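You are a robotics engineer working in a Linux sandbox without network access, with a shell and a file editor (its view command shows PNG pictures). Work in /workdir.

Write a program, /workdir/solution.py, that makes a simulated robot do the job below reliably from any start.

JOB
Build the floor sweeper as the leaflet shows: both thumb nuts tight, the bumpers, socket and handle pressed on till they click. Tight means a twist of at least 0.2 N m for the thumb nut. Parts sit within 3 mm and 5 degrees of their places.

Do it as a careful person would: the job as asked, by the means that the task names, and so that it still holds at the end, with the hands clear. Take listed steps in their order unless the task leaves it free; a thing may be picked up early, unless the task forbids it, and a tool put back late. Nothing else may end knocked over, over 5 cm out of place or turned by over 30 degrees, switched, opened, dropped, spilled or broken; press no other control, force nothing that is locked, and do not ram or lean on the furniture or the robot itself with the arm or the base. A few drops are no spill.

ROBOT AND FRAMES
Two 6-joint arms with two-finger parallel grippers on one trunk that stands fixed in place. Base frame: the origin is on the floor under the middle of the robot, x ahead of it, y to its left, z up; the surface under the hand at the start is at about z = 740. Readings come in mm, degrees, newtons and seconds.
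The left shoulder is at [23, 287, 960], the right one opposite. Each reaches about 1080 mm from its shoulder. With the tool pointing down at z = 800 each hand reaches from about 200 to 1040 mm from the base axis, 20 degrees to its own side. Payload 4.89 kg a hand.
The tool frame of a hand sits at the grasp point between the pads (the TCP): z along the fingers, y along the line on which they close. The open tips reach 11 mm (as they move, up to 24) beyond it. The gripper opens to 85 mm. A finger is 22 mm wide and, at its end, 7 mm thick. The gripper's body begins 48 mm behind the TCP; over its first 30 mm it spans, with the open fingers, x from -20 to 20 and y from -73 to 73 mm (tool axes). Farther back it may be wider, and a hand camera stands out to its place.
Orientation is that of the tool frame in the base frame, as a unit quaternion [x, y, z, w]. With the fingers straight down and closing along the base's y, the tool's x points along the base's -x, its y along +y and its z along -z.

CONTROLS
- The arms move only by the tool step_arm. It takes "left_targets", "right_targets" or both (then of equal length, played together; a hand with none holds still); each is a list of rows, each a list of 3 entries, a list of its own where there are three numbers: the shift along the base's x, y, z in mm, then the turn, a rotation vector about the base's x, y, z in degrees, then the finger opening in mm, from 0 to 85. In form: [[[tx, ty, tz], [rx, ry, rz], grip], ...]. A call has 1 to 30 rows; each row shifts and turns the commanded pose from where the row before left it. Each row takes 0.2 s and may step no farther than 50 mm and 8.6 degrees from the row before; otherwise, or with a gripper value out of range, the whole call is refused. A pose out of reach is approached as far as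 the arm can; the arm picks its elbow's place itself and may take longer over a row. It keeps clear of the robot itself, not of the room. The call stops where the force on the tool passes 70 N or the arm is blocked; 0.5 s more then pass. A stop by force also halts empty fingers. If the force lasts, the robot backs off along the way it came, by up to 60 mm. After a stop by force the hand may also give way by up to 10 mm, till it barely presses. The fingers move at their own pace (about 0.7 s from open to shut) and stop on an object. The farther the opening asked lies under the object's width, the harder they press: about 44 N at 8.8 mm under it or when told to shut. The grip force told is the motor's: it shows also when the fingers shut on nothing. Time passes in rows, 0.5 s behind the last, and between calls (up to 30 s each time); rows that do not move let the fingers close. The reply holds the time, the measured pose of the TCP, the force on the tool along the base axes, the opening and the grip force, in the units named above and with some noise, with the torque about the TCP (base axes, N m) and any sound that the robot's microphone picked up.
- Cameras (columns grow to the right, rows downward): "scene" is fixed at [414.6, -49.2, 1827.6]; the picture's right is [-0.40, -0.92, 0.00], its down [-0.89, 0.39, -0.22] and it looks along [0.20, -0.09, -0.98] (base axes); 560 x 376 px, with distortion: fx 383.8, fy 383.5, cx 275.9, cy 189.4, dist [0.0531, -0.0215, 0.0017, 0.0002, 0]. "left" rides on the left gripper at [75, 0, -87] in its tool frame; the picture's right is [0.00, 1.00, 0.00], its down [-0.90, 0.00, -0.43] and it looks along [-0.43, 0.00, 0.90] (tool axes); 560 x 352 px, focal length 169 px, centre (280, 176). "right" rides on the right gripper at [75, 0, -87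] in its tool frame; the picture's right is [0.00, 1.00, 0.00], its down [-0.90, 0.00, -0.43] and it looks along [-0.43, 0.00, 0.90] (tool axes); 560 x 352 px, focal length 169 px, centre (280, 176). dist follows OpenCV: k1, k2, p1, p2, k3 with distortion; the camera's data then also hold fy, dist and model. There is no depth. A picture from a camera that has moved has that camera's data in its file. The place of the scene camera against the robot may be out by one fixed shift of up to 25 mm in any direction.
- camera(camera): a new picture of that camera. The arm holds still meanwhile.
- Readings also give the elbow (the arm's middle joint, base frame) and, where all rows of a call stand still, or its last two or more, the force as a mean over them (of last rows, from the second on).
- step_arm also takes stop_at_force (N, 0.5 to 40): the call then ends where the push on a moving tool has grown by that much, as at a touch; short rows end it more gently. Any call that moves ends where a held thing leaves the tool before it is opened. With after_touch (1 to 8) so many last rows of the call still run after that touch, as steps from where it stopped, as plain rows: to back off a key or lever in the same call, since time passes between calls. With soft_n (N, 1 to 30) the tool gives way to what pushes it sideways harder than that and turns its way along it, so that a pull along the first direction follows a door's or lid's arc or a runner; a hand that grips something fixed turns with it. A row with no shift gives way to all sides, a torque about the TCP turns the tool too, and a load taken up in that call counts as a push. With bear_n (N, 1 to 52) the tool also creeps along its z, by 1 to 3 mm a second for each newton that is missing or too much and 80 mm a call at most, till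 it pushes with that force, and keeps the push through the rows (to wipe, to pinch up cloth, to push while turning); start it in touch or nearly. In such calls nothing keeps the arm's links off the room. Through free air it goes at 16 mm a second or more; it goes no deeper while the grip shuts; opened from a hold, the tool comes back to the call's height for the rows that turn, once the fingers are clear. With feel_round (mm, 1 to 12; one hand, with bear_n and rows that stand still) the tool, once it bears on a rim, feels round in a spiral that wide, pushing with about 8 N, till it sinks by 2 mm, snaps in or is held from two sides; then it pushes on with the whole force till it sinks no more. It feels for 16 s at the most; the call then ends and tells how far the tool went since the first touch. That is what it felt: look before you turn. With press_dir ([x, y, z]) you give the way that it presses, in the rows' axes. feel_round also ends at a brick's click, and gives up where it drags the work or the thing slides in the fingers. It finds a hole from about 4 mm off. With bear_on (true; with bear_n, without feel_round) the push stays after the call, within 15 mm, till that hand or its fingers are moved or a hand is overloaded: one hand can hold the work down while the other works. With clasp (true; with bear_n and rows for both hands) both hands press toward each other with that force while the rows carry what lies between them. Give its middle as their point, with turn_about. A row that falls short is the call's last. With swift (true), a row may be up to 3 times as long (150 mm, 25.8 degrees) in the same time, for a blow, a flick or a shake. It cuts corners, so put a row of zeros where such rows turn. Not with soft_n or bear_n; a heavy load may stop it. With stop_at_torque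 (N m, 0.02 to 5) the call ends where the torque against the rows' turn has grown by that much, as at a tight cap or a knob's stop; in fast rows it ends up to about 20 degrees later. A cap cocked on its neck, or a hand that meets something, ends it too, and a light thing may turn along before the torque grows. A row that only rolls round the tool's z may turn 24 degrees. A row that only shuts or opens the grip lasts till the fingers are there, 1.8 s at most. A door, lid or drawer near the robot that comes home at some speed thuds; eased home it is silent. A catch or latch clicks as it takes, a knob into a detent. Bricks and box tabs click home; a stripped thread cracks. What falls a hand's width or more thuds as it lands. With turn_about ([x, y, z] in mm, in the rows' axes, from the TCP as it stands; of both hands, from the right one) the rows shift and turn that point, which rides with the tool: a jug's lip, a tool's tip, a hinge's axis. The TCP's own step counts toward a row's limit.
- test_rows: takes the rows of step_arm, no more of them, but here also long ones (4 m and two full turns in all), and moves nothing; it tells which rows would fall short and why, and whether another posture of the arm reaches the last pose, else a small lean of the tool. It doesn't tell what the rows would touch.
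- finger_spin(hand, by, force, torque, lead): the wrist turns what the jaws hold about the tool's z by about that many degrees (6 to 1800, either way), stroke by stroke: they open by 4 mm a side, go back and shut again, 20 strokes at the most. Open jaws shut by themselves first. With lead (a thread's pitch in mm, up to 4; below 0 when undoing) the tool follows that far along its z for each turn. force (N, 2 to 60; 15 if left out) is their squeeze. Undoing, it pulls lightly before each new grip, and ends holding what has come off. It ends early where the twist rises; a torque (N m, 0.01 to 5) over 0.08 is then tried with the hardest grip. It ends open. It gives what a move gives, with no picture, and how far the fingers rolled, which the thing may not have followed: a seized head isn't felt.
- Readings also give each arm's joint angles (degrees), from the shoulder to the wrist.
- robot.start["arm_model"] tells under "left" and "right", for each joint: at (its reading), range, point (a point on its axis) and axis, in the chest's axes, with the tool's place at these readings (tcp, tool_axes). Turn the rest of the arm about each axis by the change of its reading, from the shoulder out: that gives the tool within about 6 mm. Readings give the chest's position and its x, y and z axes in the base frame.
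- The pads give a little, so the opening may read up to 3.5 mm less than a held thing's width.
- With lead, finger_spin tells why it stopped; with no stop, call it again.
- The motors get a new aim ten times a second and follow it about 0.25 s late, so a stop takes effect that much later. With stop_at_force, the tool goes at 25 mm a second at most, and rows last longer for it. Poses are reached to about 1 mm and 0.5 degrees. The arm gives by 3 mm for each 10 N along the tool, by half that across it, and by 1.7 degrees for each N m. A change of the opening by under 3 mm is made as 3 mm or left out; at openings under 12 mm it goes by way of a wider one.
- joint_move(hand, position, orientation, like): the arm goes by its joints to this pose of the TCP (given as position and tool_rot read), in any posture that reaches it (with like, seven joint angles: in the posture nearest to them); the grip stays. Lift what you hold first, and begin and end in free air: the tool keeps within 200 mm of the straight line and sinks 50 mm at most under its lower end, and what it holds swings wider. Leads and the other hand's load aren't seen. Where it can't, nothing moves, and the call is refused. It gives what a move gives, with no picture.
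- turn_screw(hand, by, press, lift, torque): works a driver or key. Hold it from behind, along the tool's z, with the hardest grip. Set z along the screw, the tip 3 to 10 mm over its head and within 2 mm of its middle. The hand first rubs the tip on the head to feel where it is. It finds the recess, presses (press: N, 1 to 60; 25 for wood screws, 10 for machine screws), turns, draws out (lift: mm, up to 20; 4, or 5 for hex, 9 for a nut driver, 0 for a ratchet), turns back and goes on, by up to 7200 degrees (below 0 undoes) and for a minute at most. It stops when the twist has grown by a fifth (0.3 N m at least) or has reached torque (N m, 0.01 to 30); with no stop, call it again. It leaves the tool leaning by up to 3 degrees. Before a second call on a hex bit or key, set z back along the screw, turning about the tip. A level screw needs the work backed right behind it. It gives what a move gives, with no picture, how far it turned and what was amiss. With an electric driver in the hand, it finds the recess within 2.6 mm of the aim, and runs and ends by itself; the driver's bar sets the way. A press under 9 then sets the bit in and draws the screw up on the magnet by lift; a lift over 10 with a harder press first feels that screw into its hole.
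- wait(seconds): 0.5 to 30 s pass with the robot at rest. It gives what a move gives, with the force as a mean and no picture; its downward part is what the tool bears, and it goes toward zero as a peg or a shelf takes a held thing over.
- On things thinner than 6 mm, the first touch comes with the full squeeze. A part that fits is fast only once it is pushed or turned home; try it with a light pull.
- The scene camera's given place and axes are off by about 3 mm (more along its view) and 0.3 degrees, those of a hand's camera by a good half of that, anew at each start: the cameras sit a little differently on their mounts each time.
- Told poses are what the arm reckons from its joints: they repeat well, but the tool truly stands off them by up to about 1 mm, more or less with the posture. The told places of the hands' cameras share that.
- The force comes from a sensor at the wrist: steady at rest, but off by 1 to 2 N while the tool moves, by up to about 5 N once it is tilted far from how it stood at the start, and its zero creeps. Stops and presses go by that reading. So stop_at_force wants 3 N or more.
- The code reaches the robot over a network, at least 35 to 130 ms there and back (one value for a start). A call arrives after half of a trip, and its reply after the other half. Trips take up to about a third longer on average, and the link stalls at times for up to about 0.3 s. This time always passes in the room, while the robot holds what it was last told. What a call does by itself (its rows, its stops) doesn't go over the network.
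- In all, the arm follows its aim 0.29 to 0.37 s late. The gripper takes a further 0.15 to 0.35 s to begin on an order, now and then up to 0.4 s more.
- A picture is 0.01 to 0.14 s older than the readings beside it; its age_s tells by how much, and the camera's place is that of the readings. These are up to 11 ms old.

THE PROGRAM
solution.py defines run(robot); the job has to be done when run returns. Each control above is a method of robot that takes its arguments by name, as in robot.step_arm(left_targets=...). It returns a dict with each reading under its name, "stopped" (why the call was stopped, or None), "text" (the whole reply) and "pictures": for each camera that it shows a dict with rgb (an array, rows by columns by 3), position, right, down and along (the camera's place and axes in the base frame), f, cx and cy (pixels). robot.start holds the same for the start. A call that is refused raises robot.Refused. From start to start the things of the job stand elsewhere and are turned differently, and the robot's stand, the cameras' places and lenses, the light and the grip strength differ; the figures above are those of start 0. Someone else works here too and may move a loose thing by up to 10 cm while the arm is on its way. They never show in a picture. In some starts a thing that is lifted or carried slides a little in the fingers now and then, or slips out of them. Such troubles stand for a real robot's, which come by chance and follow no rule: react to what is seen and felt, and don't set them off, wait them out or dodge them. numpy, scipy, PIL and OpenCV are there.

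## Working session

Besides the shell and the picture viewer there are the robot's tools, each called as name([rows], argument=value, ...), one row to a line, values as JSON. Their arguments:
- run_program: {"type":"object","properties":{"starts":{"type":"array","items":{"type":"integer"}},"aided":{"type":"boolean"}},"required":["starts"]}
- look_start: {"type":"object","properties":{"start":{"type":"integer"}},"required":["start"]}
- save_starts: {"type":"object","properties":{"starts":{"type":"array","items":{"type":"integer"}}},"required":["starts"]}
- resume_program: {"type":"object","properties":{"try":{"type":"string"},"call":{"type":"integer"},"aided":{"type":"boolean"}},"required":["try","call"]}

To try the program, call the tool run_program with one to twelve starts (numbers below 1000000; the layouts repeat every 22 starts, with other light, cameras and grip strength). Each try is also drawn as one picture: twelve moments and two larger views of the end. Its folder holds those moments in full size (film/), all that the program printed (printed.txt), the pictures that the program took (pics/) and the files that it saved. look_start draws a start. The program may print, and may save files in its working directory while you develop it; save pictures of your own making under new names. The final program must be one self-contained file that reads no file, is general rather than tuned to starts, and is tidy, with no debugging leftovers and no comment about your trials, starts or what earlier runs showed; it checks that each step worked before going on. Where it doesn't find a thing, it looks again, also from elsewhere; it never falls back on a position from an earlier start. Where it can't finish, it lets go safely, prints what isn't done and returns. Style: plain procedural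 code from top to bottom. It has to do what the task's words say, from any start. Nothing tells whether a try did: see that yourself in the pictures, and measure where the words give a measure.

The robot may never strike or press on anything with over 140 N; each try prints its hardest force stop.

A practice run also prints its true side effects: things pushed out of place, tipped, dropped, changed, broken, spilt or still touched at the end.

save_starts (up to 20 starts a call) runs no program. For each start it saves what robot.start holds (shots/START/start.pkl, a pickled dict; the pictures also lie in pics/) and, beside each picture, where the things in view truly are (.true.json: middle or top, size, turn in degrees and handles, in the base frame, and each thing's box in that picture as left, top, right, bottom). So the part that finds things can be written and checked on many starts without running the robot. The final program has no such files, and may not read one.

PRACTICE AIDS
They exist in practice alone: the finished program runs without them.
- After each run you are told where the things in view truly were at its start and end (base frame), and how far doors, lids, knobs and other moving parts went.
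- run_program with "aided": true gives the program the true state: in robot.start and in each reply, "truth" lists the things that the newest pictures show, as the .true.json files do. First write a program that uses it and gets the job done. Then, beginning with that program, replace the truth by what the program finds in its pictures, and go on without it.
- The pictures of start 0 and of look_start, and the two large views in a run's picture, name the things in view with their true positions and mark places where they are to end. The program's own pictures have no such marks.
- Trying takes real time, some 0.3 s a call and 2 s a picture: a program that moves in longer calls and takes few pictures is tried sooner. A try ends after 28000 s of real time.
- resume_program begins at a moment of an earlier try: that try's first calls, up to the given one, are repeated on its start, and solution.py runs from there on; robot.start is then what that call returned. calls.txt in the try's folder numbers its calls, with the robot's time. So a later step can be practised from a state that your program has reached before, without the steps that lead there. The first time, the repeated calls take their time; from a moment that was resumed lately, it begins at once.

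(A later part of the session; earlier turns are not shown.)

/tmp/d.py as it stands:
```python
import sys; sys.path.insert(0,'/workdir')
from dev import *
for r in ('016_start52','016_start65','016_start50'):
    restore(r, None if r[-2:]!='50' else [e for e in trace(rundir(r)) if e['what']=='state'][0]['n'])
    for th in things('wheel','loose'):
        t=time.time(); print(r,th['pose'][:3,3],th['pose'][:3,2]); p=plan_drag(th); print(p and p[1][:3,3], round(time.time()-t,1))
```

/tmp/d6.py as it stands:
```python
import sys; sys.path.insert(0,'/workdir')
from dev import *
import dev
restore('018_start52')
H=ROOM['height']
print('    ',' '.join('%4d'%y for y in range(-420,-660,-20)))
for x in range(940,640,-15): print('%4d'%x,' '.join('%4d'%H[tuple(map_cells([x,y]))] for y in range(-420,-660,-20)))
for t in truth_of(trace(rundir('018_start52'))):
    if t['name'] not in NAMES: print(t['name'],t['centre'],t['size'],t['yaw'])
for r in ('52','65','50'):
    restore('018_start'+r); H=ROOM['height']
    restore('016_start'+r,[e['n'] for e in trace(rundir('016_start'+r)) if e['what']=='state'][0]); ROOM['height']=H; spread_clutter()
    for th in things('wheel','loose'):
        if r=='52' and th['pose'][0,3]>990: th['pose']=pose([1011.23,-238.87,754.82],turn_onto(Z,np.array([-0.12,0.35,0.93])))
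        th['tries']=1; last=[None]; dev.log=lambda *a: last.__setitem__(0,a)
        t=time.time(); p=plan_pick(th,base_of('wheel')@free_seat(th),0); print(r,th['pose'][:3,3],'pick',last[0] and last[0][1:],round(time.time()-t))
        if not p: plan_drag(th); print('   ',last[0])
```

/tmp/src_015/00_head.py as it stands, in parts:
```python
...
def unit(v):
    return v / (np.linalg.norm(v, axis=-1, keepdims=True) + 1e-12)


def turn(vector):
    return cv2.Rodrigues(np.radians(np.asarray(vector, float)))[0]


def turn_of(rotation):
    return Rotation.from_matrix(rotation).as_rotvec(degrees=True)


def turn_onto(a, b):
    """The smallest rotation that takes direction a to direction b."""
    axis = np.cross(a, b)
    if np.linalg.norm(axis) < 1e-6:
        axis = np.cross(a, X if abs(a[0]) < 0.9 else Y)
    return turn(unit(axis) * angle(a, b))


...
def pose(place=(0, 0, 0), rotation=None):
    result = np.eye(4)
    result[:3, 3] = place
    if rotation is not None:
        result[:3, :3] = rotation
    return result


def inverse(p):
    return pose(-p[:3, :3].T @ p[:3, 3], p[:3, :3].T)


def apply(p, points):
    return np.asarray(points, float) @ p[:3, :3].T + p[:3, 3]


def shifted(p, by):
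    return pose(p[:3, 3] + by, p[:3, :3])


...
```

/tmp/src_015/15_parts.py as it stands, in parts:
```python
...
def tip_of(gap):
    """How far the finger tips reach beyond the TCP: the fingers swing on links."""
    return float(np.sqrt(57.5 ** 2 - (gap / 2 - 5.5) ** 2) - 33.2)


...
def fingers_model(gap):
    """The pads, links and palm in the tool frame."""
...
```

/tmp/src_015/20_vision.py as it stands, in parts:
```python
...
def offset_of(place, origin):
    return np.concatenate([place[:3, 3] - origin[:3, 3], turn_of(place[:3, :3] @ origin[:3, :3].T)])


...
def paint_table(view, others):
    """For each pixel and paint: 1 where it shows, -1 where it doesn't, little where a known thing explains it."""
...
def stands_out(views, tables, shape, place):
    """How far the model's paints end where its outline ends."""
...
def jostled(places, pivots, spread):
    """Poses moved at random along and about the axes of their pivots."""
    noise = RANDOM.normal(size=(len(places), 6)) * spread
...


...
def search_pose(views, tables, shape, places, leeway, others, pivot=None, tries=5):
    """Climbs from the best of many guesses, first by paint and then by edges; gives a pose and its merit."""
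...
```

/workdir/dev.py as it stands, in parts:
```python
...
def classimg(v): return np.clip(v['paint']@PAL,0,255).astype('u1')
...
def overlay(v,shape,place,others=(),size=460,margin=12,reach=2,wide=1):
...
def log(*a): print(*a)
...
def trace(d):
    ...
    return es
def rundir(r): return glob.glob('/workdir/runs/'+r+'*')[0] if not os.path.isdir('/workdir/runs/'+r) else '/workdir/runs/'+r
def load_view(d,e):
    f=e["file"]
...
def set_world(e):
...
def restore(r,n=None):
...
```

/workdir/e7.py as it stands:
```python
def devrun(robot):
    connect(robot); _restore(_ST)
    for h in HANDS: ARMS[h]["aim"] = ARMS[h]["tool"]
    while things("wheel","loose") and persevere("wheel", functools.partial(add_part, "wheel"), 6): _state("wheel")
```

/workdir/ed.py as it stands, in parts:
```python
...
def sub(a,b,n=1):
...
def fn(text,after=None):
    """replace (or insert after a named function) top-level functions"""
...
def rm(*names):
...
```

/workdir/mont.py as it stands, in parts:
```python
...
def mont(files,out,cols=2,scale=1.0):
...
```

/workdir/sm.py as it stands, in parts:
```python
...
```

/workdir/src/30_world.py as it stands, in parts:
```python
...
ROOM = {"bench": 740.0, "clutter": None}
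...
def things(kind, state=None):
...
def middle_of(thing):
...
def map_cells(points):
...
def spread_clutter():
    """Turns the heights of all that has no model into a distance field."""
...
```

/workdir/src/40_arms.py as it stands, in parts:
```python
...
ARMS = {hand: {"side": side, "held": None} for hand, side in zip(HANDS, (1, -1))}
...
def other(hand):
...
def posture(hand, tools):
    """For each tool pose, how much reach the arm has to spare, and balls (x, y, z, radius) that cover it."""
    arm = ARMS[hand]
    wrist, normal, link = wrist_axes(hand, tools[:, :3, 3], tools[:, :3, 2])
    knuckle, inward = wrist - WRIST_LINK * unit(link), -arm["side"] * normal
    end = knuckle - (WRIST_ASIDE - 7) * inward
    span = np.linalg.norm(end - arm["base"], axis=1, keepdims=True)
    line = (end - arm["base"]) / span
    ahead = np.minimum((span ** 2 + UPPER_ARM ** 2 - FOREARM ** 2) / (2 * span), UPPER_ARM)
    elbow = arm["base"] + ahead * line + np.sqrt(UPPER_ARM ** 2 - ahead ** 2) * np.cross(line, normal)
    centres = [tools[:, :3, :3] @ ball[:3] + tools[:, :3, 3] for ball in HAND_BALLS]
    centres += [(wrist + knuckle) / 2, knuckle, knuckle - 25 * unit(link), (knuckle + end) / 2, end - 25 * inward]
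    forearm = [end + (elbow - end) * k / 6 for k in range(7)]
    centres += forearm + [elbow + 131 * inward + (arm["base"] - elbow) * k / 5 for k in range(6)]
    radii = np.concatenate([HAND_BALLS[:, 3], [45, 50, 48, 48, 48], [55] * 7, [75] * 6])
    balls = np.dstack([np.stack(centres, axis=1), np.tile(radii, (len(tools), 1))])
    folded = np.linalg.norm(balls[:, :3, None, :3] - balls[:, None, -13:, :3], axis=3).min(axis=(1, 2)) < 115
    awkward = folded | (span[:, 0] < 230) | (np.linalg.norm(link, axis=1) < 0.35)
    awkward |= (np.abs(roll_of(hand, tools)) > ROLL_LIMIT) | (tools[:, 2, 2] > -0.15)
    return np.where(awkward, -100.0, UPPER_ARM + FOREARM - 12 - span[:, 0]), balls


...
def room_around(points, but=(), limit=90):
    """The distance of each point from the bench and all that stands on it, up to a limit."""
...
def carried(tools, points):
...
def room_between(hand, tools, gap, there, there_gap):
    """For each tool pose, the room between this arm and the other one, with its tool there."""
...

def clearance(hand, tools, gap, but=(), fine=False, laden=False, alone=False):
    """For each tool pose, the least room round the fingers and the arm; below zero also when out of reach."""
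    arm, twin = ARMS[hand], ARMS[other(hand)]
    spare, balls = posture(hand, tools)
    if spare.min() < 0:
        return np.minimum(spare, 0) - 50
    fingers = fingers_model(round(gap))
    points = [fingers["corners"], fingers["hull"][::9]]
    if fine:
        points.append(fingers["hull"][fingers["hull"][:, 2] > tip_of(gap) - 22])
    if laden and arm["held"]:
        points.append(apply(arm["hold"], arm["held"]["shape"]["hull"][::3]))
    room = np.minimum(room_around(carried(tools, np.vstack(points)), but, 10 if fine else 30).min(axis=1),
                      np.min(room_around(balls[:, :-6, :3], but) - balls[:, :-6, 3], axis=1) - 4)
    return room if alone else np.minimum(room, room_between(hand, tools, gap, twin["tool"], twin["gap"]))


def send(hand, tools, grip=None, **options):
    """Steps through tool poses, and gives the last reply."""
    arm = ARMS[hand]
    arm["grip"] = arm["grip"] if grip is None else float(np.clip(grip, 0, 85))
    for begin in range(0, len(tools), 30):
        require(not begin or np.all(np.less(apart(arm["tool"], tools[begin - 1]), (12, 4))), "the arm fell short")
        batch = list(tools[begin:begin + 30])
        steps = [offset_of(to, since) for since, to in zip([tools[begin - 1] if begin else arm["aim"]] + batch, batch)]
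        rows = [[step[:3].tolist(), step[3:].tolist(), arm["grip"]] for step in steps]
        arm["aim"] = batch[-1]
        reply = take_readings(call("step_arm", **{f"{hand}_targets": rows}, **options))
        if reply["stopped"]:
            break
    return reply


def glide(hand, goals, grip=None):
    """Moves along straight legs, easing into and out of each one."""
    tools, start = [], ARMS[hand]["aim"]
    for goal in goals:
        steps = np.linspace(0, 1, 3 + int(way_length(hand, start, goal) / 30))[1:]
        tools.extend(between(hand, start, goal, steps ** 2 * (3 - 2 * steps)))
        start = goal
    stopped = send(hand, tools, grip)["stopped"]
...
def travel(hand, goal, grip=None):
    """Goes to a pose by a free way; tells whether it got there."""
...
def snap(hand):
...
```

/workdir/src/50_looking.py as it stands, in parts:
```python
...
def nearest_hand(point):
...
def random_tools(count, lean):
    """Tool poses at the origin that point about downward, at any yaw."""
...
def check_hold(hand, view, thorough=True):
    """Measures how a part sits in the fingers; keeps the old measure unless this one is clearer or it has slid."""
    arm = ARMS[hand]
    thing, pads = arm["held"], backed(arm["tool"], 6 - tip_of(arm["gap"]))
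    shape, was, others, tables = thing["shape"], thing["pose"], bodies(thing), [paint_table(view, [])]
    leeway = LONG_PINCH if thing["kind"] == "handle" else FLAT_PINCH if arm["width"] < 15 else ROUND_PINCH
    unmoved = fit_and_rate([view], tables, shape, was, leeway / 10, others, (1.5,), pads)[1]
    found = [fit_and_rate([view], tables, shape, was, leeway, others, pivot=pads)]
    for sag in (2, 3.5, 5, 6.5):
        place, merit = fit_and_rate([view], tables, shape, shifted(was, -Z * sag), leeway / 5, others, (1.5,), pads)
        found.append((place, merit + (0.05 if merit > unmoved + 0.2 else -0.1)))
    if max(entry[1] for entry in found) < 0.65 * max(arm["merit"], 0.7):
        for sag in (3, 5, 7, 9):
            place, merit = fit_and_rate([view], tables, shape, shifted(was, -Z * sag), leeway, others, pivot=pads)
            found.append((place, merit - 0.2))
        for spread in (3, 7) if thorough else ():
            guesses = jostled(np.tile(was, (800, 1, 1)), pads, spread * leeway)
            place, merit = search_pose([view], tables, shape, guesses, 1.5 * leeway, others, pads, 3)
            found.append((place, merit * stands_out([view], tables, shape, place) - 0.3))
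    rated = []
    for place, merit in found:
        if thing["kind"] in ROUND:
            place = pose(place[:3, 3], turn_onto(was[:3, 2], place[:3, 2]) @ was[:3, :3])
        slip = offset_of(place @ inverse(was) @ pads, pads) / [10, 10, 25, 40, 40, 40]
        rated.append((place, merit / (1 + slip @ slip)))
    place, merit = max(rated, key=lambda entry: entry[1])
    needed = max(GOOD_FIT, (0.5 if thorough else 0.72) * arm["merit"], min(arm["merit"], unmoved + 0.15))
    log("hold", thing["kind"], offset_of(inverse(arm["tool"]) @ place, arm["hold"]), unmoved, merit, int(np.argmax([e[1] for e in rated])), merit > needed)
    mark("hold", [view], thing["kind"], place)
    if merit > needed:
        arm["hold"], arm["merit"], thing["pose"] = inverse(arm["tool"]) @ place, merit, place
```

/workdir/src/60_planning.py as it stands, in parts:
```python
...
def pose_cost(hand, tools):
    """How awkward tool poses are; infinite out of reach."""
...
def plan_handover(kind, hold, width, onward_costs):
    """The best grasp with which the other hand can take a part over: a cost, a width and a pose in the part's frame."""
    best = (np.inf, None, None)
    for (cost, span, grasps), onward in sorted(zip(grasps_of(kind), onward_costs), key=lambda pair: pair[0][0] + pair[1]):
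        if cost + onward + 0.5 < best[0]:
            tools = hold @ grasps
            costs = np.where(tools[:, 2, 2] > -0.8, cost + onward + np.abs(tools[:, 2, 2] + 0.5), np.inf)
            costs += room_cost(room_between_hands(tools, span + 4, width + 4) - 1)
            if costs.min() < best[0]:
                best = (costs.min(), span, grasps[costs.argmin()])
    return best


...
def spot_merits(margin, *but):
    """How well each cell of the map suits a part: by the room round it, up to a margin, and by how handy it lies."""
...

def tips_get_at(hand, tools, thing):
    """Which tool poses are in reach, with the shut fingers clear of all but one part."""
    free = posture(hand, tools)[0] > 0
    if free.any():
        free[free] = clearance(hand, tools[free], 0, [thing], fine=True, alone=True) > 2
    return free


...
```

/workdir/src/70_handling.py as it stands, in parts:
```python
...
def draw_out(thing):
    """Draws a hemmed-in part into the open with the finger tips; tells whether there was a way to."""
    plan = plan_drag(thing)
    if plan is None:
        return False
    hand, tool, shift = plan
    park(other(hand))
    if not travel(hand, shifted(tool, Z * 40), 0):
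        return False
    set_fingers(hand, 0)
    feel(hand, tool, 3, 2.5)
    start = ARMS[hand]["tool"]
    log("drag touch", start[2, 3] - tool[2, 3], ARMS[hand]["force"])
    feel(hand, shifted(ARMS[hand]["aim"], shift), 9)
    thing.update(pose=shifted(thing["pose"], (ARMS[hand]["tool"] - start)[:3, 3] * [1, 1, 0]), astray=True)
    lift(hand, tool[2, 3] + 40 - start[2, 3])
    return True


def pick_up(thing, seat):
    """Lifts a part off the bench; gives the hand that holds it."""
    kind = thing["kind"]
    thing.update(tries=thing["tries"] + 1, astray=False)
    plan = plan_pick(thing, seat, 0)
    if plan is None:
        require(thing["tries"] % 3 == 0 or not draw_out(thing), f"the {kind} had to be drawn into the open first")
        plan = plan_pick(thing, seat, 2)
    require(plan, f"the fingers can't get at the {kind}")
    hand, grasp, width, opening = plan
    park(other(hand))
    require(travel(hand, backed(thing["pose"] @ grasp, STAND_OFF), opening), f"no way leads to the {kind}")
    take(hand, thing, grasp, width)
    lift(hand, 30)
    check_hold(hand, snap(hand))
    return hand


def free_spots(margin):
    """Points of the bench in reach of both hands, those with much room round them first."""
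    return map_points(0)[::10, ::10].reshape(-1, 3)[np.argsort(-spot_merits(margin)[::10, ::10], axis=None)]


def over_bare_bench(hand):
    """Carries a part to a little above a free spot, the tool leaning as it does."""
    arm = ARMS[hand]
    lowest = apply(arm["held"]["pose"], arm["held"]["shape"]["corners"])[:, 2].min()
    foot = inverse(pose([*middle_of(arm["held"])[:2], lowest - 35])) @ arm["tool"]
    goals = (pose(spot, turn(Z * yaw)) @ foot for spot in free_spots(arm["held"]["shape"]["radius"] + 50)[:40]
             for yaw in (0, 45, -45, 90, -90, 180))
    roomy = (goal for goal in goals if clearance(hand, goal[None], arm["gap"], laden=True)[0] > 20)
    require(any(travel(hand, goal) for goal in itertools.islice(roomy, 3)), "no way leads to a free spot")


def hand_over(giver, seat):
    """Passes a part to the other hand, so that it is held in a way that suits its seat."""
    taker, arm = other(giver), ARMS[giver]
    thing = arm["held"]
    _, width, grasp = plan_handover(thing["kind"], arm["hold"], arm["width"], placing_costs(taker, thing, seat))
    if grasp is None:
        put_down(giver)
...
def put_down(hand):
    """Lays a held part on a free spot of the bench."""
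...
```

```bash
cd /workdir && cat > /tmp/p.py <<'E'
import sys; sys.path.insert(0,'/workdir')
from ed import *
rm('tips_get_at')
fn('''
def arm_room(hand, tools, but=()):
    """For each tool pose, the least room round the arm and the gripper's body; below zero when out of reach."""
    spare, balls = posture(hand, tools)
    room, balls = spare - 50, balls[spare >= 0, :-6]
    room[spare >= 0] = np.min(room_around(balls[..., :3], but) - balls[..., 3], axis=1)
    return room
''',after='room_between')
fn('''
def clearance(hand, tools, gap, but=(), fine=False, laden=False, alone=False):
    """For each tool pose, the least room round the fingers and the arm; below zero also when out of reach."""
    arm, twin = ARMS[hand], ARMS[other(hand)]
    room = arm_room(hand, tools, but) - (0 if fine else 4)
    if room.max() < -50:
        return room
    fingers = fingers_model(round(gap))
    points = [fingers["corners"], fingers["hull"][::9]]
    if fine:
        points.append(fingers["hull"][fingers["hull"][:, 2] > tip_of(gap) - 22])
    if laden and arm["held"]:
        points.append(apply(arm["hold"], arm["held"]["shape"]["hull"][::3]))
    room = np.minimum(room, room_around(carried(tools, np.vstack(points)), but, 10 if fine else 30).min(axis=1))
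    return room if alone else np.minimum(room, room_between(hand, tools, gap, twin["tool"], twin["gap"]))


def free_shifts(thing):
    """The straight shifts over the bench that would bring a part to where it is easier to get at; the best first."""
    middle, points = middle_of(thing), apply(thing["pose"], thing["shape"]["hull"][::4])
    points[:, 2] = np.maximum(points[:, 2], points[:, 2].min() + 3)
    need, merits = np.clip(room_around(points, [thing]).min(), -3, 0) - 0.5, spot_merits(50, thing)
    tools, shifts = random_tools(400, 22) @ pose(-Z * 20), []
    for yaw, far in [(0, 0), *itertools.product(range(0, 360, 10), (20, 35, 60, 90, 120))]:
        steps = turn(Z * yaw) @ X * np.arange(0, far + 1, 5)[:, None]
        end = middle + steps[-1]
        if not far or room_around(points + steps[:, None], [thing]).min() > need:
            access = np.mean(arm_room(nearest_hand(end), pose(end) @ tools) > 5)
            shifts.append((merits[tuple(map_cells(end))] + 150 * np.sqrt(access) - far / 6, steps[-1]))
    return [shift for merit, shift in sorted(shifts, key=lambda entry: -entry[0]) if merit > shifts[0][0]]


def plan_drag(thing):
    """A hand, a tool pose with the shut tips behind a part's middle, and a shift toward more room; or None."""
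    middle = middle_of(thing)
    for shift, hand in itertools.product(free_shifts(thing), (nearest_hand(middle), other(nearest_hand(middle)))):
        tools = random_tools(15000, 30)
        corners = carried(tools, np.array([[x, y, tip_of(0)] for x in (-11, 11) for y in (-7.5, 7.5)]))
        leading = np.exp(corners @ (unit(shift) - Z) / 5)[..., None]
        leading /= leading.sum(axis=1, keepdims=True)
        spot = middle - unit(shift) * 0.6 * np.median(thing["shape"]["half"])
        tools[:, :3, 3] = spot - np.sum(corners * leading, axis=1)
        tools[:, 2, 3] = spot[2] - corners[..., 2].min(axis=1)
        tools = tools[np.argsort(pose_cost(hand, tools) + 2 * leading.max(axis=(1, 2)))]
        way = np.array([pose(by) for by in (0 * Z, shift, 35 * Z, shift + 35 * Z, shift / 3, shift / 1.5)])
        for move in way:
            tools = tools[arm_room(hand, move @ tools, [thing]) > 2]
        for tool in tools[:300]:
            if clearance(hand, way @ tool, 0, [thing], fine=True, alone=True).min() > 2:
                log("drag", hand, len(tools), shift, tool[:3, 2], tool[:3, 0])
                return hand, tool, shift
    return None
''')
sub('''    if room.max() < -50:
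        return room
''','''    if room.min() < -60:
        return np.minimum(room, -50)
''')
sub("shifted(tool, Z * 40), 0)","shifted(tool, Z * 35), 0)")
sub("tool[2, 3] + 40 - start[2, 3]","tool[2, 3] + 35 - start[2, 3]")
sub("room, balls = spare - 50,","room, balls = spare - 100,")
sub("if room.min() < -60:","if room.min() < -100:")
E
python3 /tmp/p.py; python3 /tmp/d6.py | tail -13 | sed 's/np.float64//g; s/array//g; s/\(\.[0-9][0-9]\)[0-9]*/\1/g'; python3 /tmp/d.py
```

```text
 670    0    0   48   36   36   60    0   60    0   60    0    0
 655    0    0    0    0    0    0    0    0    0    0    0    0
52 [ 543.8  -279.48  754.44] pick ('right', (3.56), (3.81), 0, 0, 38, 14, (3.92), ([ 0.01, -0.01, -1.  ])) 3
52 [1011.23 -238.87  754.82] pick ('right', (6.56), (8.57), 2, 0, 38, 14, (0.40), ([ 0.19,  0.46, -0.87])) 7
52 [ 736.2  -199.38  766.14] pick ('right', (0.87), (2.66), 0, 0, 12.6, 14, (0.50), ([-0.04,  0.02, -1.  ])) 3
52 [ 959.91 -323.56  751.34] pick ('right', (4.02), (4.40), 0, 0, 38, 14, (2.92), ([-0.01,  0.12, -0.99])) 2
65 [758.76 -35.34 750.67] pick ('right', (3.41), (3.84), 0, 0, 38, 14, (2.67), ([ 0.02, -0.06, -1.  ])) 4
65 [ 796.13 -347.85  752.86] pick ('right', (4.18), (4.44), 0, 0, 38, 14, (3.89), ([ 0.11, -0.14, -0.98])) 4
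65 [ 913.39 -237.61  754.01] pick ('right', (4.74), (6.76), 1, 0, 38, 7, (0.72), ([ 0.08, -0.18, -0.98])) 10
50 [ 858.42 -339.51  751.56] pick ('right', (4.26), (4.82), 0, 0, 38, 14, (2.15), ([ 0.  , -0.17, -0.99])) 4
50 [ 615.62 -457.44  752.5 ] pick ('right', (4.17), (4.45), 0, 0, 38, 14, (3.65), ([ 0.08,  0.15, -0.99])) 4
50 [ 766.48 -511.73  752.39] pick ('right', (4.27), (5.62), 0, 0, 38, 14, (0.79), ([ 0.22, -0.04, -0.97])) 6
50 [ 806.42 -469.98  751.73] pick ('right', (4.54), (5.14), 0, 0, 38, 14, (1.97), ([-0.18,  0.13, -0.97])) 5
016_start52 [1005.38 -248.17  754.38] [-0.47 -0.18  0.86]
drag right 22 [-88.63  15.63   0.  ] [ 0.66 -0.1  -0.74] [0.22 0.97 0.06]
[1006.43 -246.63  777.92] 1.2
016_start65 [ 914.27 -236.49  754.18] [-0.46 -0.13  0.88]
drag right 413 [26.81 22.5   0.  ] [ 0.26 -0.57 -0.78] [-0.85  0.25 -0.47]
[ 895.54 -235.61  781.19] 0.9
016_start65 [ 909.78 -276.29  754.47] [0.51 0.07 0.86]
drag right 110 [ 26.81 -22.5    0.  ] [-0.05 -0.44 -0.9 ] [ 0.88  0.4  -0.24]
[ 891.31 -258.51  781.48] 1.0
016_start50 [ 858.42 -339.51  751.56] [0.48 0.01 0.88]
drag right 2217 [  0. 120.   0.] [ 0.01  0.02 -1.  ] [-1.   -0.03 -0.01]
[ 857.95 -358.03  775.8 ] 1.0
016_start50 [ 615.62 -457.44  752.5 ] [-0.36  0.27  0.89]
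drag right 5098 [-88.63 -15.63   0.  ] [-0.02  0.1  -1.  ] [-0.26  0.96  0.1 ]
[ 633.71 -455.9   777.56] 1.0
016_start50 [ 766.48 -511.73  752.39] [ 0.04 -0.4   0.92]
None 62.5
016_start50 [ 806.42 -469.98  751.73] [ 0.43 -0.09  0.9 ]
drag right 183 [-120.    0.    0.] [ 0.54 -0.15 -0.83] [-0.83  0.05 -0.55]
[ 813.91 -466.57  778.46] 0.9
```

```bash
cd /workdir && cat > /tmp/p.py <<'E'
import sys; sys.path.insert(0,'/workdir')
from ed import *
sub('''    centres += [(wrist + knuckle) / 2, knuckle, knuckle - 25 * unit(link), (knuckle + end) / 2, end - 25 * inward]
''','''    centres += [wrist + (knuckle - wrist) * k for k in (0.38, 0.7, 1, 1.25)]
    centres += [knuckle + (end - knuckle) * k for k in (0.3, 0.6, 1.2)]
''')
sub("[45, 50, 48, 48, 48], [55] * 7","[48] * 7, [55] * 7")
E
python3 /tmp/p.py; python3 build.py dev e7.py 016_start52 182
```

```text
2206 lines
```

resume_program(try="016_start52", call=182, aided=true)

```text
start 52: the program ran to its end; ended at 585 s after 35 calls; force stops 0; side effects: fs wheel2 is still touched; picture: runs/019_start52/film.png
truly, at the start (base frame, mm): sweeper chassis middle [606.0, -20.0, 768.0], turned 179.0 degrees; brush roller middle [642.0, -185.0, 758.0], turned -154.0 degrees; drive wheel middle [736.0, -200.0, 769.0], turned -66.0 degrees; drive wheel middle [543.0, -280.0, 757.0], turned 21.0 degrees; drive wheel middle [1011.0, -239.0, 755.0], turned -71.0 degrees; drive wheel middle [959.0, -326.0, 754.0], turned -86.0 degrees; brush comb middle [661.0, -294.0, 761.0], turned -66.0 degrees; dust pan middle [825.0, 233.0, 756.0], turned -79.0 degrees; brush comb middle [704.0, -275.0, 761.0], turned -66.0 degrees; dust pan middle [951.0, 362.0, 756.0], turned 140.0 degrees; sweeper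 cover middle [618.0, 229.0, 757.0], turned 43.0 degrees; thumb nut middle [908.0, 149.0, 752.0], turned 61.0 degrees; corner bumper middle [948.0, 256.0, 747.0], turned -14.0 degrees; thumb nut middle [783.0, 129.0, 747.0], turned 175.0 degrees; corner bumper middle [816.0, -45.0, 747.0], turned -36.0 degrees; handle socket middle [809.0, 54.0, 752.0], turned -155.0 degrees
truly, at the end (base frame, mm): sweeper chassis middle [606.0, -20.0, 768.0], turned 179.0 degrees; brush roller middle [607.0, -20.0, 759.0], turned 179.0 degrees; drive wheel middle [689.0, -62.0, 759.0], turned -1.0 degrees; drive wheel middle [522.0, -58.0, 759.0], turned 179.0 degrees; drive wheel middle [415.0, 35.0, 837.0], turned 58.0 degrees; drive wheel middle [691.0, 18.0, 759.0], turned 179.0 degrees; brush comb middle [661.0, -294.0, 761.0], turned -66.0 degrees; dust pan middle [825.0, 233.0, 756.0], turned -79.0 degrees; brush comb middle [704.0, -275.0, 761.0], turned -66.0 degrees; dust pan middle [951.0, 362.0, 756.0], turned 140.0 degrees; sweeper cover middle [618.0, 229.0, 757.0], turned 43.0 degrees; thumb nut middle [908.0, 149.0, 752.0], turned 61.0 degrees; corner bumper middle [948.0, 256.0, 747.0], turned -14.0 degrees; thumb nut middle [783.0, 129.0, 747.0], turned 175.0 degrees; corner bumper middle [816.0, -45.0, 747.0], turned -36.0 degrees; handle socket middle [809.0, 54.0, 752.0], turned -155.0 degrees
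wheel: the fingers did not shut on the wheel as planned
wheel: no way leads to a free spot
wheel: no way leads to a free spot
wheel: no way leads to a free spot
wheel: no way leads to a free spot
wheel: no way leads to a free spot
calls 35 clock 585.3 real 188 cpu 54
```

```bash
cd /workdir && cut -c1-200 runs/019_start52/log.txt | grep -v "\. view\|route\|step right [0-9]* 85\|step left" | head -40
```

```text
[9 497s] refind wheel [1011.34 -238.75  754.84] [ 0.13 -0.36 -0.93] (0.40 0.40) moved 3.75
[9 497s]    pick option right 6.14 7.68 1 2 38 14 0.65 [ 0.59 -0.04 -0.81]
[9 497s]    pick option right 5.93 6.90 1 2 38 14 1.22 [ 0.36  0.43 -0.83]
[10 534s]    . step right 30 52.00  p (948.00 -227.00 951.00) F (-0.30 0.90 0.00) T (-0.09 -0.09 -0.01) gap 52.10 0.00 
[11 537s]    . step right 12 52.00  p (988.40 -266.50 807.90) F (-0.40 1.10 0.20) T (-0.13 -0.09 -0.02) gap 52.10 0.00 
[12 537s] take wheel [-0.16  0.06 -0.06 -0.03 -0.15  0.05] 0.69
[13 539s]    . step right 2 52.00  p (992.90 -260.30 797.30) F (-0.20 1.10 0.10) T (-0.12 -0.08 0.00) gap 52.10 0.00 
[14 541s]    . step right 7 52.00 {'stop_at_force': 6} p (1003.60 -246.60 771.30) F (-0.70 0.90 0.50) T (-0.12 -0.12 -0.01) gap 52.10 0.00 
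[15 542s]    . step right 2 52.00  p (1004.50 -246.80 769.70) F (-1.20 0.90 0.50) T (-0.13 -0.11 -0.01) gap 52.10 0.10 
[16 543s]    . step right 2 52.00  p (1004.60 -246.70 769.80) F (-1.00 0.80 0.50) T (-0.11 -0.09 0.00) gap 52.10 0.50 
[17 544s]    . step right 2 52.00  p (1005.00 -246.80 770.50) F (-0.20 1.20 0.40) T (-0.17 -0.07 -0.04) gap 52.10 0.10 
[18 546s]    . step right 3 0.00  p (1004.50 -246.90 772.00) F (-1.40 1.10 4.30) T (-0.12 -0.04 0.00) gap 37.60 49.60 
[19 548s]    . step right 3 0.00  p (1004.70 -247.10 799.70) F (-0.30 1.00 -0.40) T (-0.11 -0.11 -0.03) gap 37.60 50.10 
[20 548s] hold wheel [-0.14  0.01 -0.09 -0.11 -0.63  0.05] 0.07 0.08 0 False
[20 548s] placing right inf None
[20 548s] handover 12 [412.75  26.23 851.51] [ 0.21  0.84 -0.49] [-0.32 -0.92 -0.23]
[21 556s]    . step right 30 0.00  p (425.10 20.40 1016.20) F (0.10 1.90 1.00) T (-0.27 -0.06 0.05) gap 37.60 49.60 
[22 559s]    . step right 9 0.00  p (412.00 25.90 851.90) F (0.00 2.00 1.30) T (-0.32 -0.06 0.03) gap 37.60 49.80 
[23 559s] hold wheel [ 5.66  0.58  3.19 -0.   -0.02 -0.  ] 0.07 0.08 4 False
[25 565s] take wheel [-0.18 -0.04  0.09  0.06  0.07  0.03] 0.30
[32 576s] TROUBLE wheel the fingers did not shut on the wheel as planned
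[35 585s] TROUBLE wheel no way leads to a free spot
[35 585s] TROUBLE wheel no way leads to a free spot
[35 585s] TROUBLE wheel no way leads to a free spot
[35 585s] TROUBLE wheel no way leads to a free spot
[35 585s] TROUBLE wheel no way leads to a free spot
[35 585s] STATE end
```

```bash
cd /workdir && cut -c1-200 runs/019_start52/log.txt | sed -n '/^\[23 /,$p' | head -36; S=500 C=3 M=40 python3 sm.py 019_start52:20,23,25
```

```text
[23 559s]    . view right
[23 559s] hold wheel [ 5.66  0.58  3.19 -0.   -0.02 -0.  ] 0.07 0.08 4 False
[23 559s] route left 0 70
[24 565s]    . step left 23 24.60  p (440.20 113.50 858.80) F (0.20 1.70 2.40) T (0.30 -0.08 0.13) gap 24.80 0.00 
[25 565s]    . view left
[25 565s] take wheel [-0.18 -0.04  0.09  0.06  0.07  0.03] 0.30
[26 566s]    . step left 2 24.60  p (436.50 101.80 855.70) F (0.10 1.50 2.20) T (0.29 -0.07 0.12) gap 24.80 0.00 
[27 569s]    . step left 7 24.60 {'stop_at_force': 6} p (425.60 71.80 847.80) F (0.10 1.50 3.00) T (0.40 -0.10 0.13) gap 24.80 0.10 
[28 570s]    . step left 2 24.60  p (427.10 72.90 849.40) F (0.20 1.40 1.70) T (0.22 -0.07 0.12) gap 24.80 0.10 
[29 571s]    . step left 2 24.60  p (427.10 73.10 849.40) F (0.60 1.20 1.70) T (0.23 -0.04 0.06) gap 24.80 0.00 
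[30 572s]    . step left 2 24.60  p (426.60 72.10 849.20) F (0.50 1.50 2.00) T (0.26 -0.04 0.08) gap 24.80 0.10 
[31 574s]    . step left 3 0.00  p (426.20 73.00 850.10) F (0.70 3.80 6.70) T (0.27 -0.03 0.02) gap 0.00 40.20 
[32 576s]    . step left 3 26.60  p (426.30 73.40 850.90) F (0.10 1.30 2.50) T (0.33 -0.08 0.10) gap 26.90 0.00 
[32 576s] TROUBLE wheel the fingers did not shut on the wheel as planned
[33 579s]    . step left 9 26.60 {'stop_at_force': 15} p (438.50 109.10 857.70) F (0.60 1.30 2.40) T (0.33 -0.09 0.05) gap 26.90 0.20 
[33 579s] route left 0 70
[34 584s]    . step left 23 26.60  p (401.10 560.70 1090.30) F (0.50 0.40 0.20) T (-0.07 0.07 -0.01) gap 26.90 0.20 
[35 585s]    . step left 2 26.60  p (399.80 559.70 1090.30) F (0.50 0.40 0.10) T (-0.06 0.09 -0.03) gap 26.90 0.10 
[35 585s] TROUBLE wheel no way leads to a free spot
[35 585s] TROUBLE wheel no way leads to a free spot
[35 585s] TROUBLE wheel no way leads to a free spot
[35 585s] TROUBLE wheel no way leads to a free spot
[35 585s] TROUBLE wheel no way leads to a free spot
[35 585s] STATE end
```

View /workdir/v/a.png

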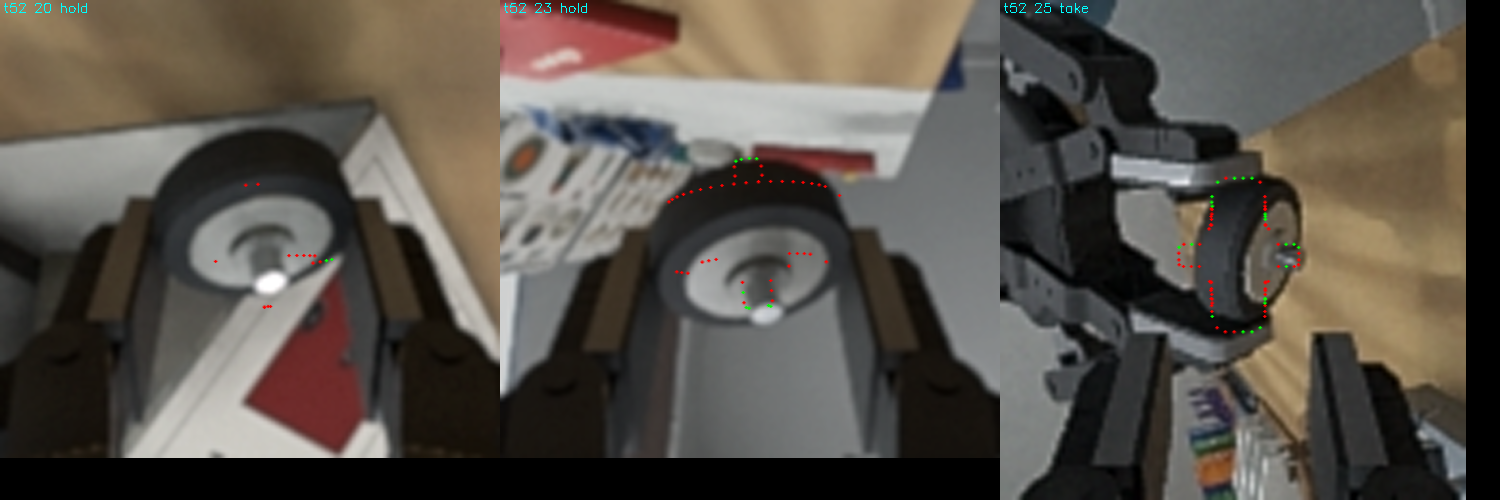

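```bash
cd /workdir && cat > /tmp/p.py <<'E'
import sys; sys.path.insert(0,'/workdir')
from ed import *
fn('''
def over_bare_bench(hand):
    """Carries a part to a little above a free spot, the tool leaning as it does or, failing that, less."""
    arm = ARMS[hand]
    shape = arm["held"]["shape"]
    spots = free_spots(shape["radius"] + 50)[:40]
    for righting in (0, 0.5, 1):
        tool = pose(rotation=turn(righting * turn_of(turn_onto(arm["tool"][:3, 2], -Z)))) @ arm["tool"]
        corners = apply(tool @ arm["hold"], shape["corners"])
        foot = inverse(pose([*corners.mean(axis=0)[:2], corners[:, 2].min() - 35])) @ tool
        goals = (pose(spot, turn(Z * yaw)) @ foot for spot in spots for yaw in (0, 45, -45, 90, -90, 180))
        roomy = (goal for goal in goals if clearance(hand, goal[None], arm["gap"], laden=True)[0] > 20
                 and arm_room(hand, shifted(goal, -Z * 35)[None])[0] > 10)
        if any(travel(hand, goal) for goal in itertools.islice(roomy, 3)):
            return
    raise RuntimeError("no way leads to a free spot")
''')
sub('''        check_hold(hand, snap(hand))
    for _ in range(3):
''','''        check_hold(hand, snap(hand))
        thing["tries"] += 1
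        if thing["kind"] != "handle" and not (ARMS[hand]["merit"] and thing["tries"] % 4):
            put_down(hand)
            raise RuntimeError(f"the {thing['kind']} has to be taken anew")
    for _ in range(3):
''')
sub("for spread in (3, 7) if thorough else ():","for spread in (3, 7, 12) if thorough else ():")
E
python3 /tmp/p.py; cat t13.py; cat flt.py; cat > /tmp/d7.py <<'E'
import sys; sys.path.insert(0,'/workdir')
from dev import *
restore('018_start52'); H=ROOM['height']
for new in (0,1):
    restore('016_start52',182)
    if new: ROOM['height']=H; spread_clutter()
    th=things('wheel','loose')[0]; th['pose']=pose([1011.23,-238.87,754.82],turn_onto(Z,np.array([-0.12,0.35,0.93])))
    t=time.time(); print(len(free_shifts(th)), plan_drag(th) is None, time.time()-t)
E
python3 /tmp/d7.py
```

```text
"""t13.py kinds runs: replay refind, take and hold fits"""
from t9 import *
def one(d):
    out=[]; es=trace(d); V={e['n']:e for e in es if e['what']=='view'}; F=[e for e in es if e['what']=='fit']; cur=None; got=[]
    dev.log=lambda *a: got.append(a)
    for h in HANDS: ARMS[h]['held']=None
    for i,e in enumerate(F):
        kind=e['kind']
        if kind not in kinds or e['tag'] in ('follow','under'): continue
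        set_world(e); views=[load_view(d,V[k]) for k in e['views']]; v=views[-1]; truth=V[e['views'][-1]]['truth']
        th=min(things(kind),key=lambda t:apart(t['pose'],e['place'])[0]); arm=ARMS[v['hand']]
        if e['tag']=='refind':
            ok=refind(th,views); cur=th['pose']; out.append('%s %d %s refind %s %s'%(d[5:],e['n'],kind,err(kind,cur,truth),np.round(got[-1][4],2))); fresh=None; lifted=True
        elif e['tag']=='take':
            th['pose']=cur; p,m=fit_and_rate([v],[paint_table(v,[])],th['shape'],cur,(.7,.7,.4,.6,.6,.6),bodies(th),(3,2,1.5))
            if m>.2: cur=p
            out.append('     %d take %s m %.2f'%(e['n'],err(kind,cur,truth),m)); fresh=True; cnt=0
        elif e['tag']=='hold':
            cnt+=1
            if cnt>4: continue
            arm.update(tool=v['tool'],gap=v['gap'],held=th,width=v['gap']+.4)
            if fresh: arm.update(hold=inverse(v['tool'])@shifted(cur,Z*30*lifted),merit=0.); fresh=False; lifted=False
            th['pose']=v['tool']@arm['hold']; e0=err(kind,th['pose'],truth); t0=time.time()
            check_hold(v['hand'],v,cnt<3); cur=th['pose']; g=got[-1]
            out.append('     %d hold %s  %.2f %.2f %d %s'%(e['n'],e0,g[3],g[4],g[5],'-> '+err(kind,cur,truth)+' %s'%g[2].round(1) if g[6] else ''))
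    return out
if __name__=='__main__':
    with mp.Pool(2) as P:
        for o in P.imap(one,[d for p in pat for d in sorted(glob.glob('runs/'+p))]):
            for s in o: print(' '.join(s.split()))
import sys,re,numpy as np
head='';n=0
for l in sys.stdin:
    if 'refind' in l: head=' '.join(l.split()[:3])
    m=re.findall(r'(\S+) (\S+) (\S+) tilt (\S+)/(\d+)',l)
    if not m: continue
    n+=1; e=np.array(m[-1],float); t=min(e[4],180-e[4])
    if np.linalg.norm(e[:3])>2.3 or (('nut' in head or 'bumper' in head) and abs(e[3]-t)>6): print(head,'|',l.strip()[:170])
print(n,'fits')
59 True 24.18873357772827
drag right 21 [-32.89 -11.97   0.  ] [ 0.27  0.49 -0.83] [-0.59  0.76  0.26]
58 False 16.442654848098755
```

```bash
cd /workdir && cat > /tmp/p.py <<'E'
import sys; sys.path.insert(0,'/workdir')
from ed import *
sub('''            place, merit = search_pose([view], tables, shape, guesses, 1.5 * leeway, others, pads, 3)
            found.append((place, merit * stands_out([view], tables, shape, place) - 0.3))
''','''            place, merit = search_pose([view], tables, shape, guesses, max(1.5, spread / 4) * leeway, others, pads, 3)
            log("  wide", spread, merit, stands_out([view], tables, shape, place), offset_of(place, was))
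            found.append((place, merit * stands_out([view], tables, shape, place) - min(0.3, 0.05 + found[0][1])))
''')
E
python3 /tmp/p.py; python3 t13.py wheel 019_start52; head -20 t9.py
```

```text
019_start52 9 wheel refind 0.1 -0.4 -0.1 tilt 22.3/112 [0.4 0.4]
12 take 0.2 -0.2 -0.2 tilt 22.3/112 m 0.63
20 hold 6.7 -5.8 1.8 tilt 22.3/96 0.05 0.10 0
23 hold -5.0 -4.5 6.5 tilt 15.7/73 0.08 0.08 0
25 take -5.2 -4.4 6.5 tilt 15.8/73 m 0.39
"""t9.py kinds [runs-glob] : redo refind + take fits offline, compare with truth"""
from dev import *
import multiprocessing as mp
def log(*a): pass
import dev; dev.log=log
kinds=sys.argv[1].split(','); pat=sys.argv[2:] or ['009_*','010_*']
def err(kind,place,truth):
    sh=SHAPES[kind]; m=apply(place,sh['middle'])
    ts=[t for t in truth or [] if NAMES.get(t['name'])==kind]
    if not ts: return 'no truth'
    t=min(ts,key=lambda t:np.linalg.norm(m-t['centre']))
    d=(m-t['centre']); ax=place[:3,2] if kind in ROUND else place[:3,0]
    u=unit(ax*[1,1,0]); tilt=np.degrees(np.arccos(abs(place[2,2])))
    return '%5.1f %5.1f %5.1f tilt %4.1f/%d'%(d@u,d@np.cross(Z,u),d[2],tilt,t['tilt'])
def one(d):
    out=[]; es=trace(d); V={e['n']:e for e in es if e['what']=='view'}; F=[e for e in es if e['what']=='fit']
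    for i,e in enumerate(F):
        if e['tag']=='refind' and e['kind'] in kinds:
            set_world(e); kind=e['kind']; views=[load_view(d,V[k]) for k in e['views']]
            th=min(things(kind),key=lambda t:apart(t['pose'],e['place'])[0]); got=[]
```

```bash
cd /workdir && cat > /tmp/d8.py <<'E'
import sys; sys.path.insert(0,'/workdir')
from dev import *
d=rundir('019_start52'); es=trace(d); V={e['n']:e for e in es if e['what']=='view'}
ims=[]
for n in (20,23):
    e=V[n]; set_world(e); v=load_view(d,e); th=things('wheel','loose')[0]; arm=ARMS['right']
    arm.update(tool=v['tool'],gap=v['gap'],held=th,width=38,hold=inverse(v['tool'])@th['pose'],merit=0.)
    tr=min([t for t in e['truth'] if 'wheel' in t['name']],key=lambda t:np.linalg.norm(th['pose'][:3,3]-t['centre']))
    print('hold',arm['hold'][:3,3],arm['hold'][:3,2],'true',apply(inverse(v['tool']),tr['centre']),tip_of(38))
    check_hold('right',v); print(arm['hold'][:3,3],arm['hold'][:3,2])
    g=pose(tr['centre'],th['pose'][:3,:3]); tb=[paint_table(v,[])]
    p,m=search_pose([v],tb,th['shape'],jostled(np.tile(g,(800,1,1)),g,(1,1,1,20,20,0)),(1,1,1,8,8,8),[]); print('best',m,(inverse(v['tool'])@p)[:3,2:].T)
    ims+= [overlay(v,th['shape'],p,(),400,30),cv2.resize(classimg(v)[90:220,215:345],(400,400))]
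mont(ims,'v/a.png',4)
E
python3 /tmp/d8.py
```

```text
hold [ 0.69 -0.02 20.19] [ 0.74 -0.07  0.66] true [ 7.83  0.21 15.11] 22.69275444992848
  wide 3 0.6115973017147274 0.1 [  1.55   2.64  -3.2   30.99 -19.7    2.69]
  wide 7 0.7406349677129964 0.1 [ -3.28  -7.09   0.81  28.06 -22.44  -6.08]
  wide 12 0.4465993176464342 0.1 [  4.02   7.86  -5.18  40.12 -21.59 -16.5 ]
hold wheel [-0.14  0.01 -0.09 -0.11 -0.63  0.05] 0.06630313614234891 0.08264527049887135 0 False
[ 0.69 -0.02 20.19] [ 0.74 -0.07  0.66]
best 0.779213971190282 [[ 0.29 -0.2   0.93]
 [ 6.39  0.38 16.29]]
hold [ 0.69 -0.02 20.19] [ 0.74 -0.07  0.66] true [ 8.37  0.19 15.61] 22.69275444992848
  wide 3 0.4127939584028519 0.1 [  2.29   8.5   -0.9   32.09 -11.31   7.47]
  wide 7 0.2847378594666143 0.1 [ 2.57  6.45 -1.24 33.92 -3.8   4.46]
  wide 12 0.37311316166642006 0.1 [  3.28  13.46  -0.29  35.89 -12.92   4.1 ]
hold wheel [ 5.66  0.58  3.19 -0.   -0.02 -0.  ] 0.0721468349639893 0.07609155323532281 4 False
[ 0.69 -0.02 20.19] [ 0.74 -0.07  0.66]
best 0.6847232075217831 [[ 0.31 -0.2   0.93]
 [ 7.33  0.04 16.05]]
```

View /workdir/v/a.png

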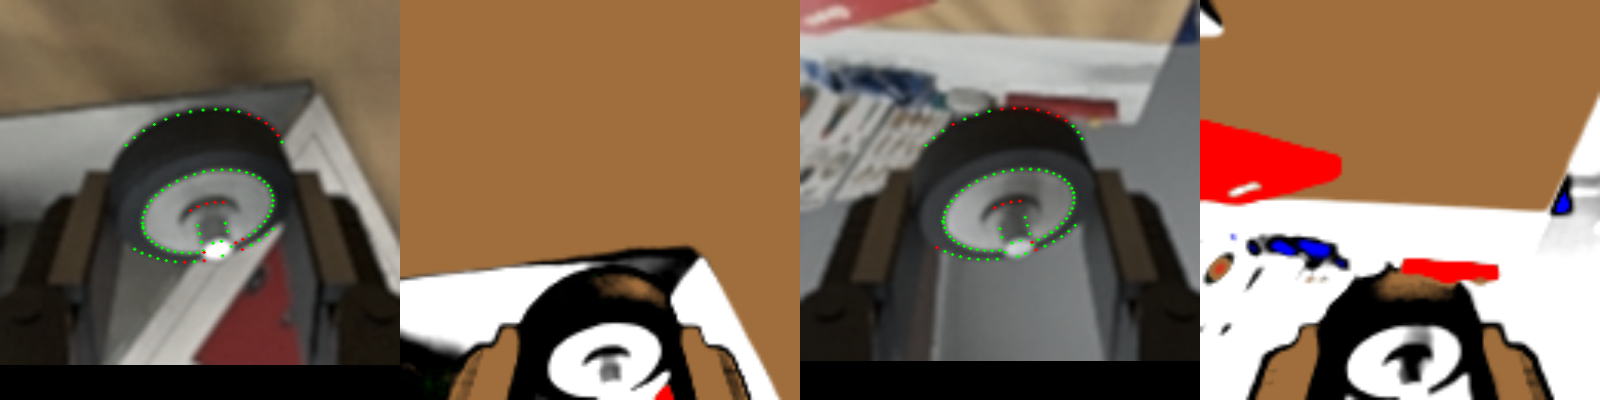

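```bash
cd /workdir && cat > /tmp/p.py <<'E'
import sys; sys.path.insert(0,'/workdir')
from ed import *
sub('''        for spread in (3, 7, 12) if thorough else ():
            guesses = jostled(np.tile(was, (800, 1, 1)), pads, spread * leeway)
            place, merit = search_pose([view], tables, shape, guesses, max(1.5, spread / 4) * leeway, others, pads, 3)
            log("  wide", spread, merit, stands_out([view], tables, shape, place), offset_of(place, was))
            found.append((place, merit * stands_out([view], tables, shape, place) - min(0.3, 0.05 + found[0][1])))
''','''        for spread in (3, 7, 12, 2, 2) if thorough else ():
            centre = was if spread > 2 else max(found, key=lambda entry: entry[1])[0]
            guesses = jostled(np.tile(centre, (800, 1, 1)), pads, spread * leeway)
            place, merit = search_pose([view], tables, shape, guesses, 2 * leeway, others, pads, 3)
            merit *= 1 if thing["kind"] == "wheel" else stands_out([view], tables, shape, place)
            found.append((place, merit - 0.3 * doubt))
''')
sub('''    for sag in (2, 3.5, 5, 6.5):
''','''    doubt = np.clip(4 * found[0][1], 0.4, 1)
    for sag in (2, 3.5, 5, 6.5):
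''')
sub("merit / (1 + slip @ slip)","merit / (1 + doubt * slip @ slip)")
E
cp -r src /tmp/src_before_hold; python3 /tmp/p.py; python3 /tmp/d8.py | grep -A1 "^hold w"; (time python3 t13.py wheel,nut,bumper,socket,roller,comb,pan,cover '016_*' > /tmp/t13_new.txt) 2>&1 | grep real; python3 flt.py < /tmp/t13_new.txt
```

```text
hold wheel [  4.77   0.37  -2.76   4.14 -30.62  -8.05] 0.06630313614234891 0.4677141243635887 12 True
[ 5.46  0.36 17.43] [ 0.29 -0.21  0.94]
--
hold wheel [  6.19   0.2   -3.55   3.28 -29.67  -6.98] 0.0721468349639893 0.3938827701325713 12 True
[ 6.88  0.18 16.64] [ 0.3  -0.19  0.93]
real	4m13.616s
016_start45 333 pan | 016_start45 333 pan refind 91.5 4.1 -3.4 tilt 1.5/0 [0.16 0.26]
016_start47 128 wheel | 154 hold 1.1 -2.2 0.1 tilt 89.8/69 0.65 0.95 1 -> 1.1 -2.2 -1.9 tilt 89.8/69 [ 0. 0. 2. -0. 0. 0.]
016_start47 128 wheel | 157 hold 0.8 -2.1 -2.4 tilt 89.8/69 0.70 0.71 0
016_start47 171 wheel | 016_start47 171 wheel refind -2.1 0.1 1.0 tilt 90.0/9 [0.67 0.69]
016_start48 53 roller | 016_start48 53 roller refind -2.3 0.3 -2.3 tilt 90.0/0 [0.65 0.68]
016_start48 53 roller | 55 take -1.5 0.2 -2.1 tilt 89.8/0 m 0.62
016_start48 347 pan | 016_start48 347 pan refind -56.4 72.7 -6.6 tilt 66.6/0 [0.21 0.25]
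016_start50 359 pan | 016_start50 359 pan refind 94.2 22.0 -1.0 tilt 16.1/0 [0.2 0.21]
016_start50 625 socket | 638 hold -0.6 -2.1 0.9 tilt 0.3/0 0.18 0.20 0
016_start51 381 cover | 396 hold -0.0 -2.3 0.8 tilt 0.2/0 0.69 0.76 0
016_start51 558 bumper | 016_start51 558 bumper refind 51.7 29.0 0.2 tilt 0.0/0 [0.08 0.09]
016_start52 80 wheel | 90 hold -2.2 -1.1 1.6 tilt 48.5/49 0.43 0.50 0 -> -2.3 -0.4 1.5 tilt 48.5/49 [-0.8 0.1 -0.2 -0. 0. 0. ]
016_start52 80 wheel | 92 hold -0.0 -1.3 2.5 tilt 82.0/14 0.52 0.52 0 -> -0.0 -1.2 2.5 tilt 82.0/14 [-0.2 0. 0. -0. 0. 0. ]
016_start53 265 comb | 268 take 12.0 -1.0 0.1 tilt 0.1/9 m 0.22
016_start53 265 comb | 276 hold 12.0 0.0 0.1 tilt 0.1/0 0.23 0.35 13 -> 0.6 0.5 7.1 tilt 20.5/0 [-11.4 -0.5 -7. 0.1 -20.5 0.2]
016_start53 580 bumper | 595 hold -2.2 -0.6 -0.5 tilt 2.0/2 0.38 0.38 0
016_start54 93 wheel | 122 hold 0.1 2.0 2.4 tilt 89.6/145 0.45 0.47 0
016_start54 93 wheel | 125 hold 0.4 2.2 2.7 tilt 89.6/145 0.42 0.42 0
016_start54 93 wheel | 131 hold -0.4 1.6 2.9 tilt 89.6/145 0.41 0.44 0
016_start58 312 pan | 016_start58 312 pan refind 14.3 70.6 -2.0 tilt 4.0/0 [0.03 0.03]
016_start58 316 pan | 330 hold 0.6 0.0 3.5 tilt 0.3/0 0.45 0.63 0 -> 1.5 -0.1 2.4 tilt 0.4/0 [ 0.9 0.2 1.2 -0. 0.2 0. ]
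016_start58 316 pan | 333 hold 1.5 -0.6 2.7 tilt 0.3/0 0.51 0.58 0
927 fits
```

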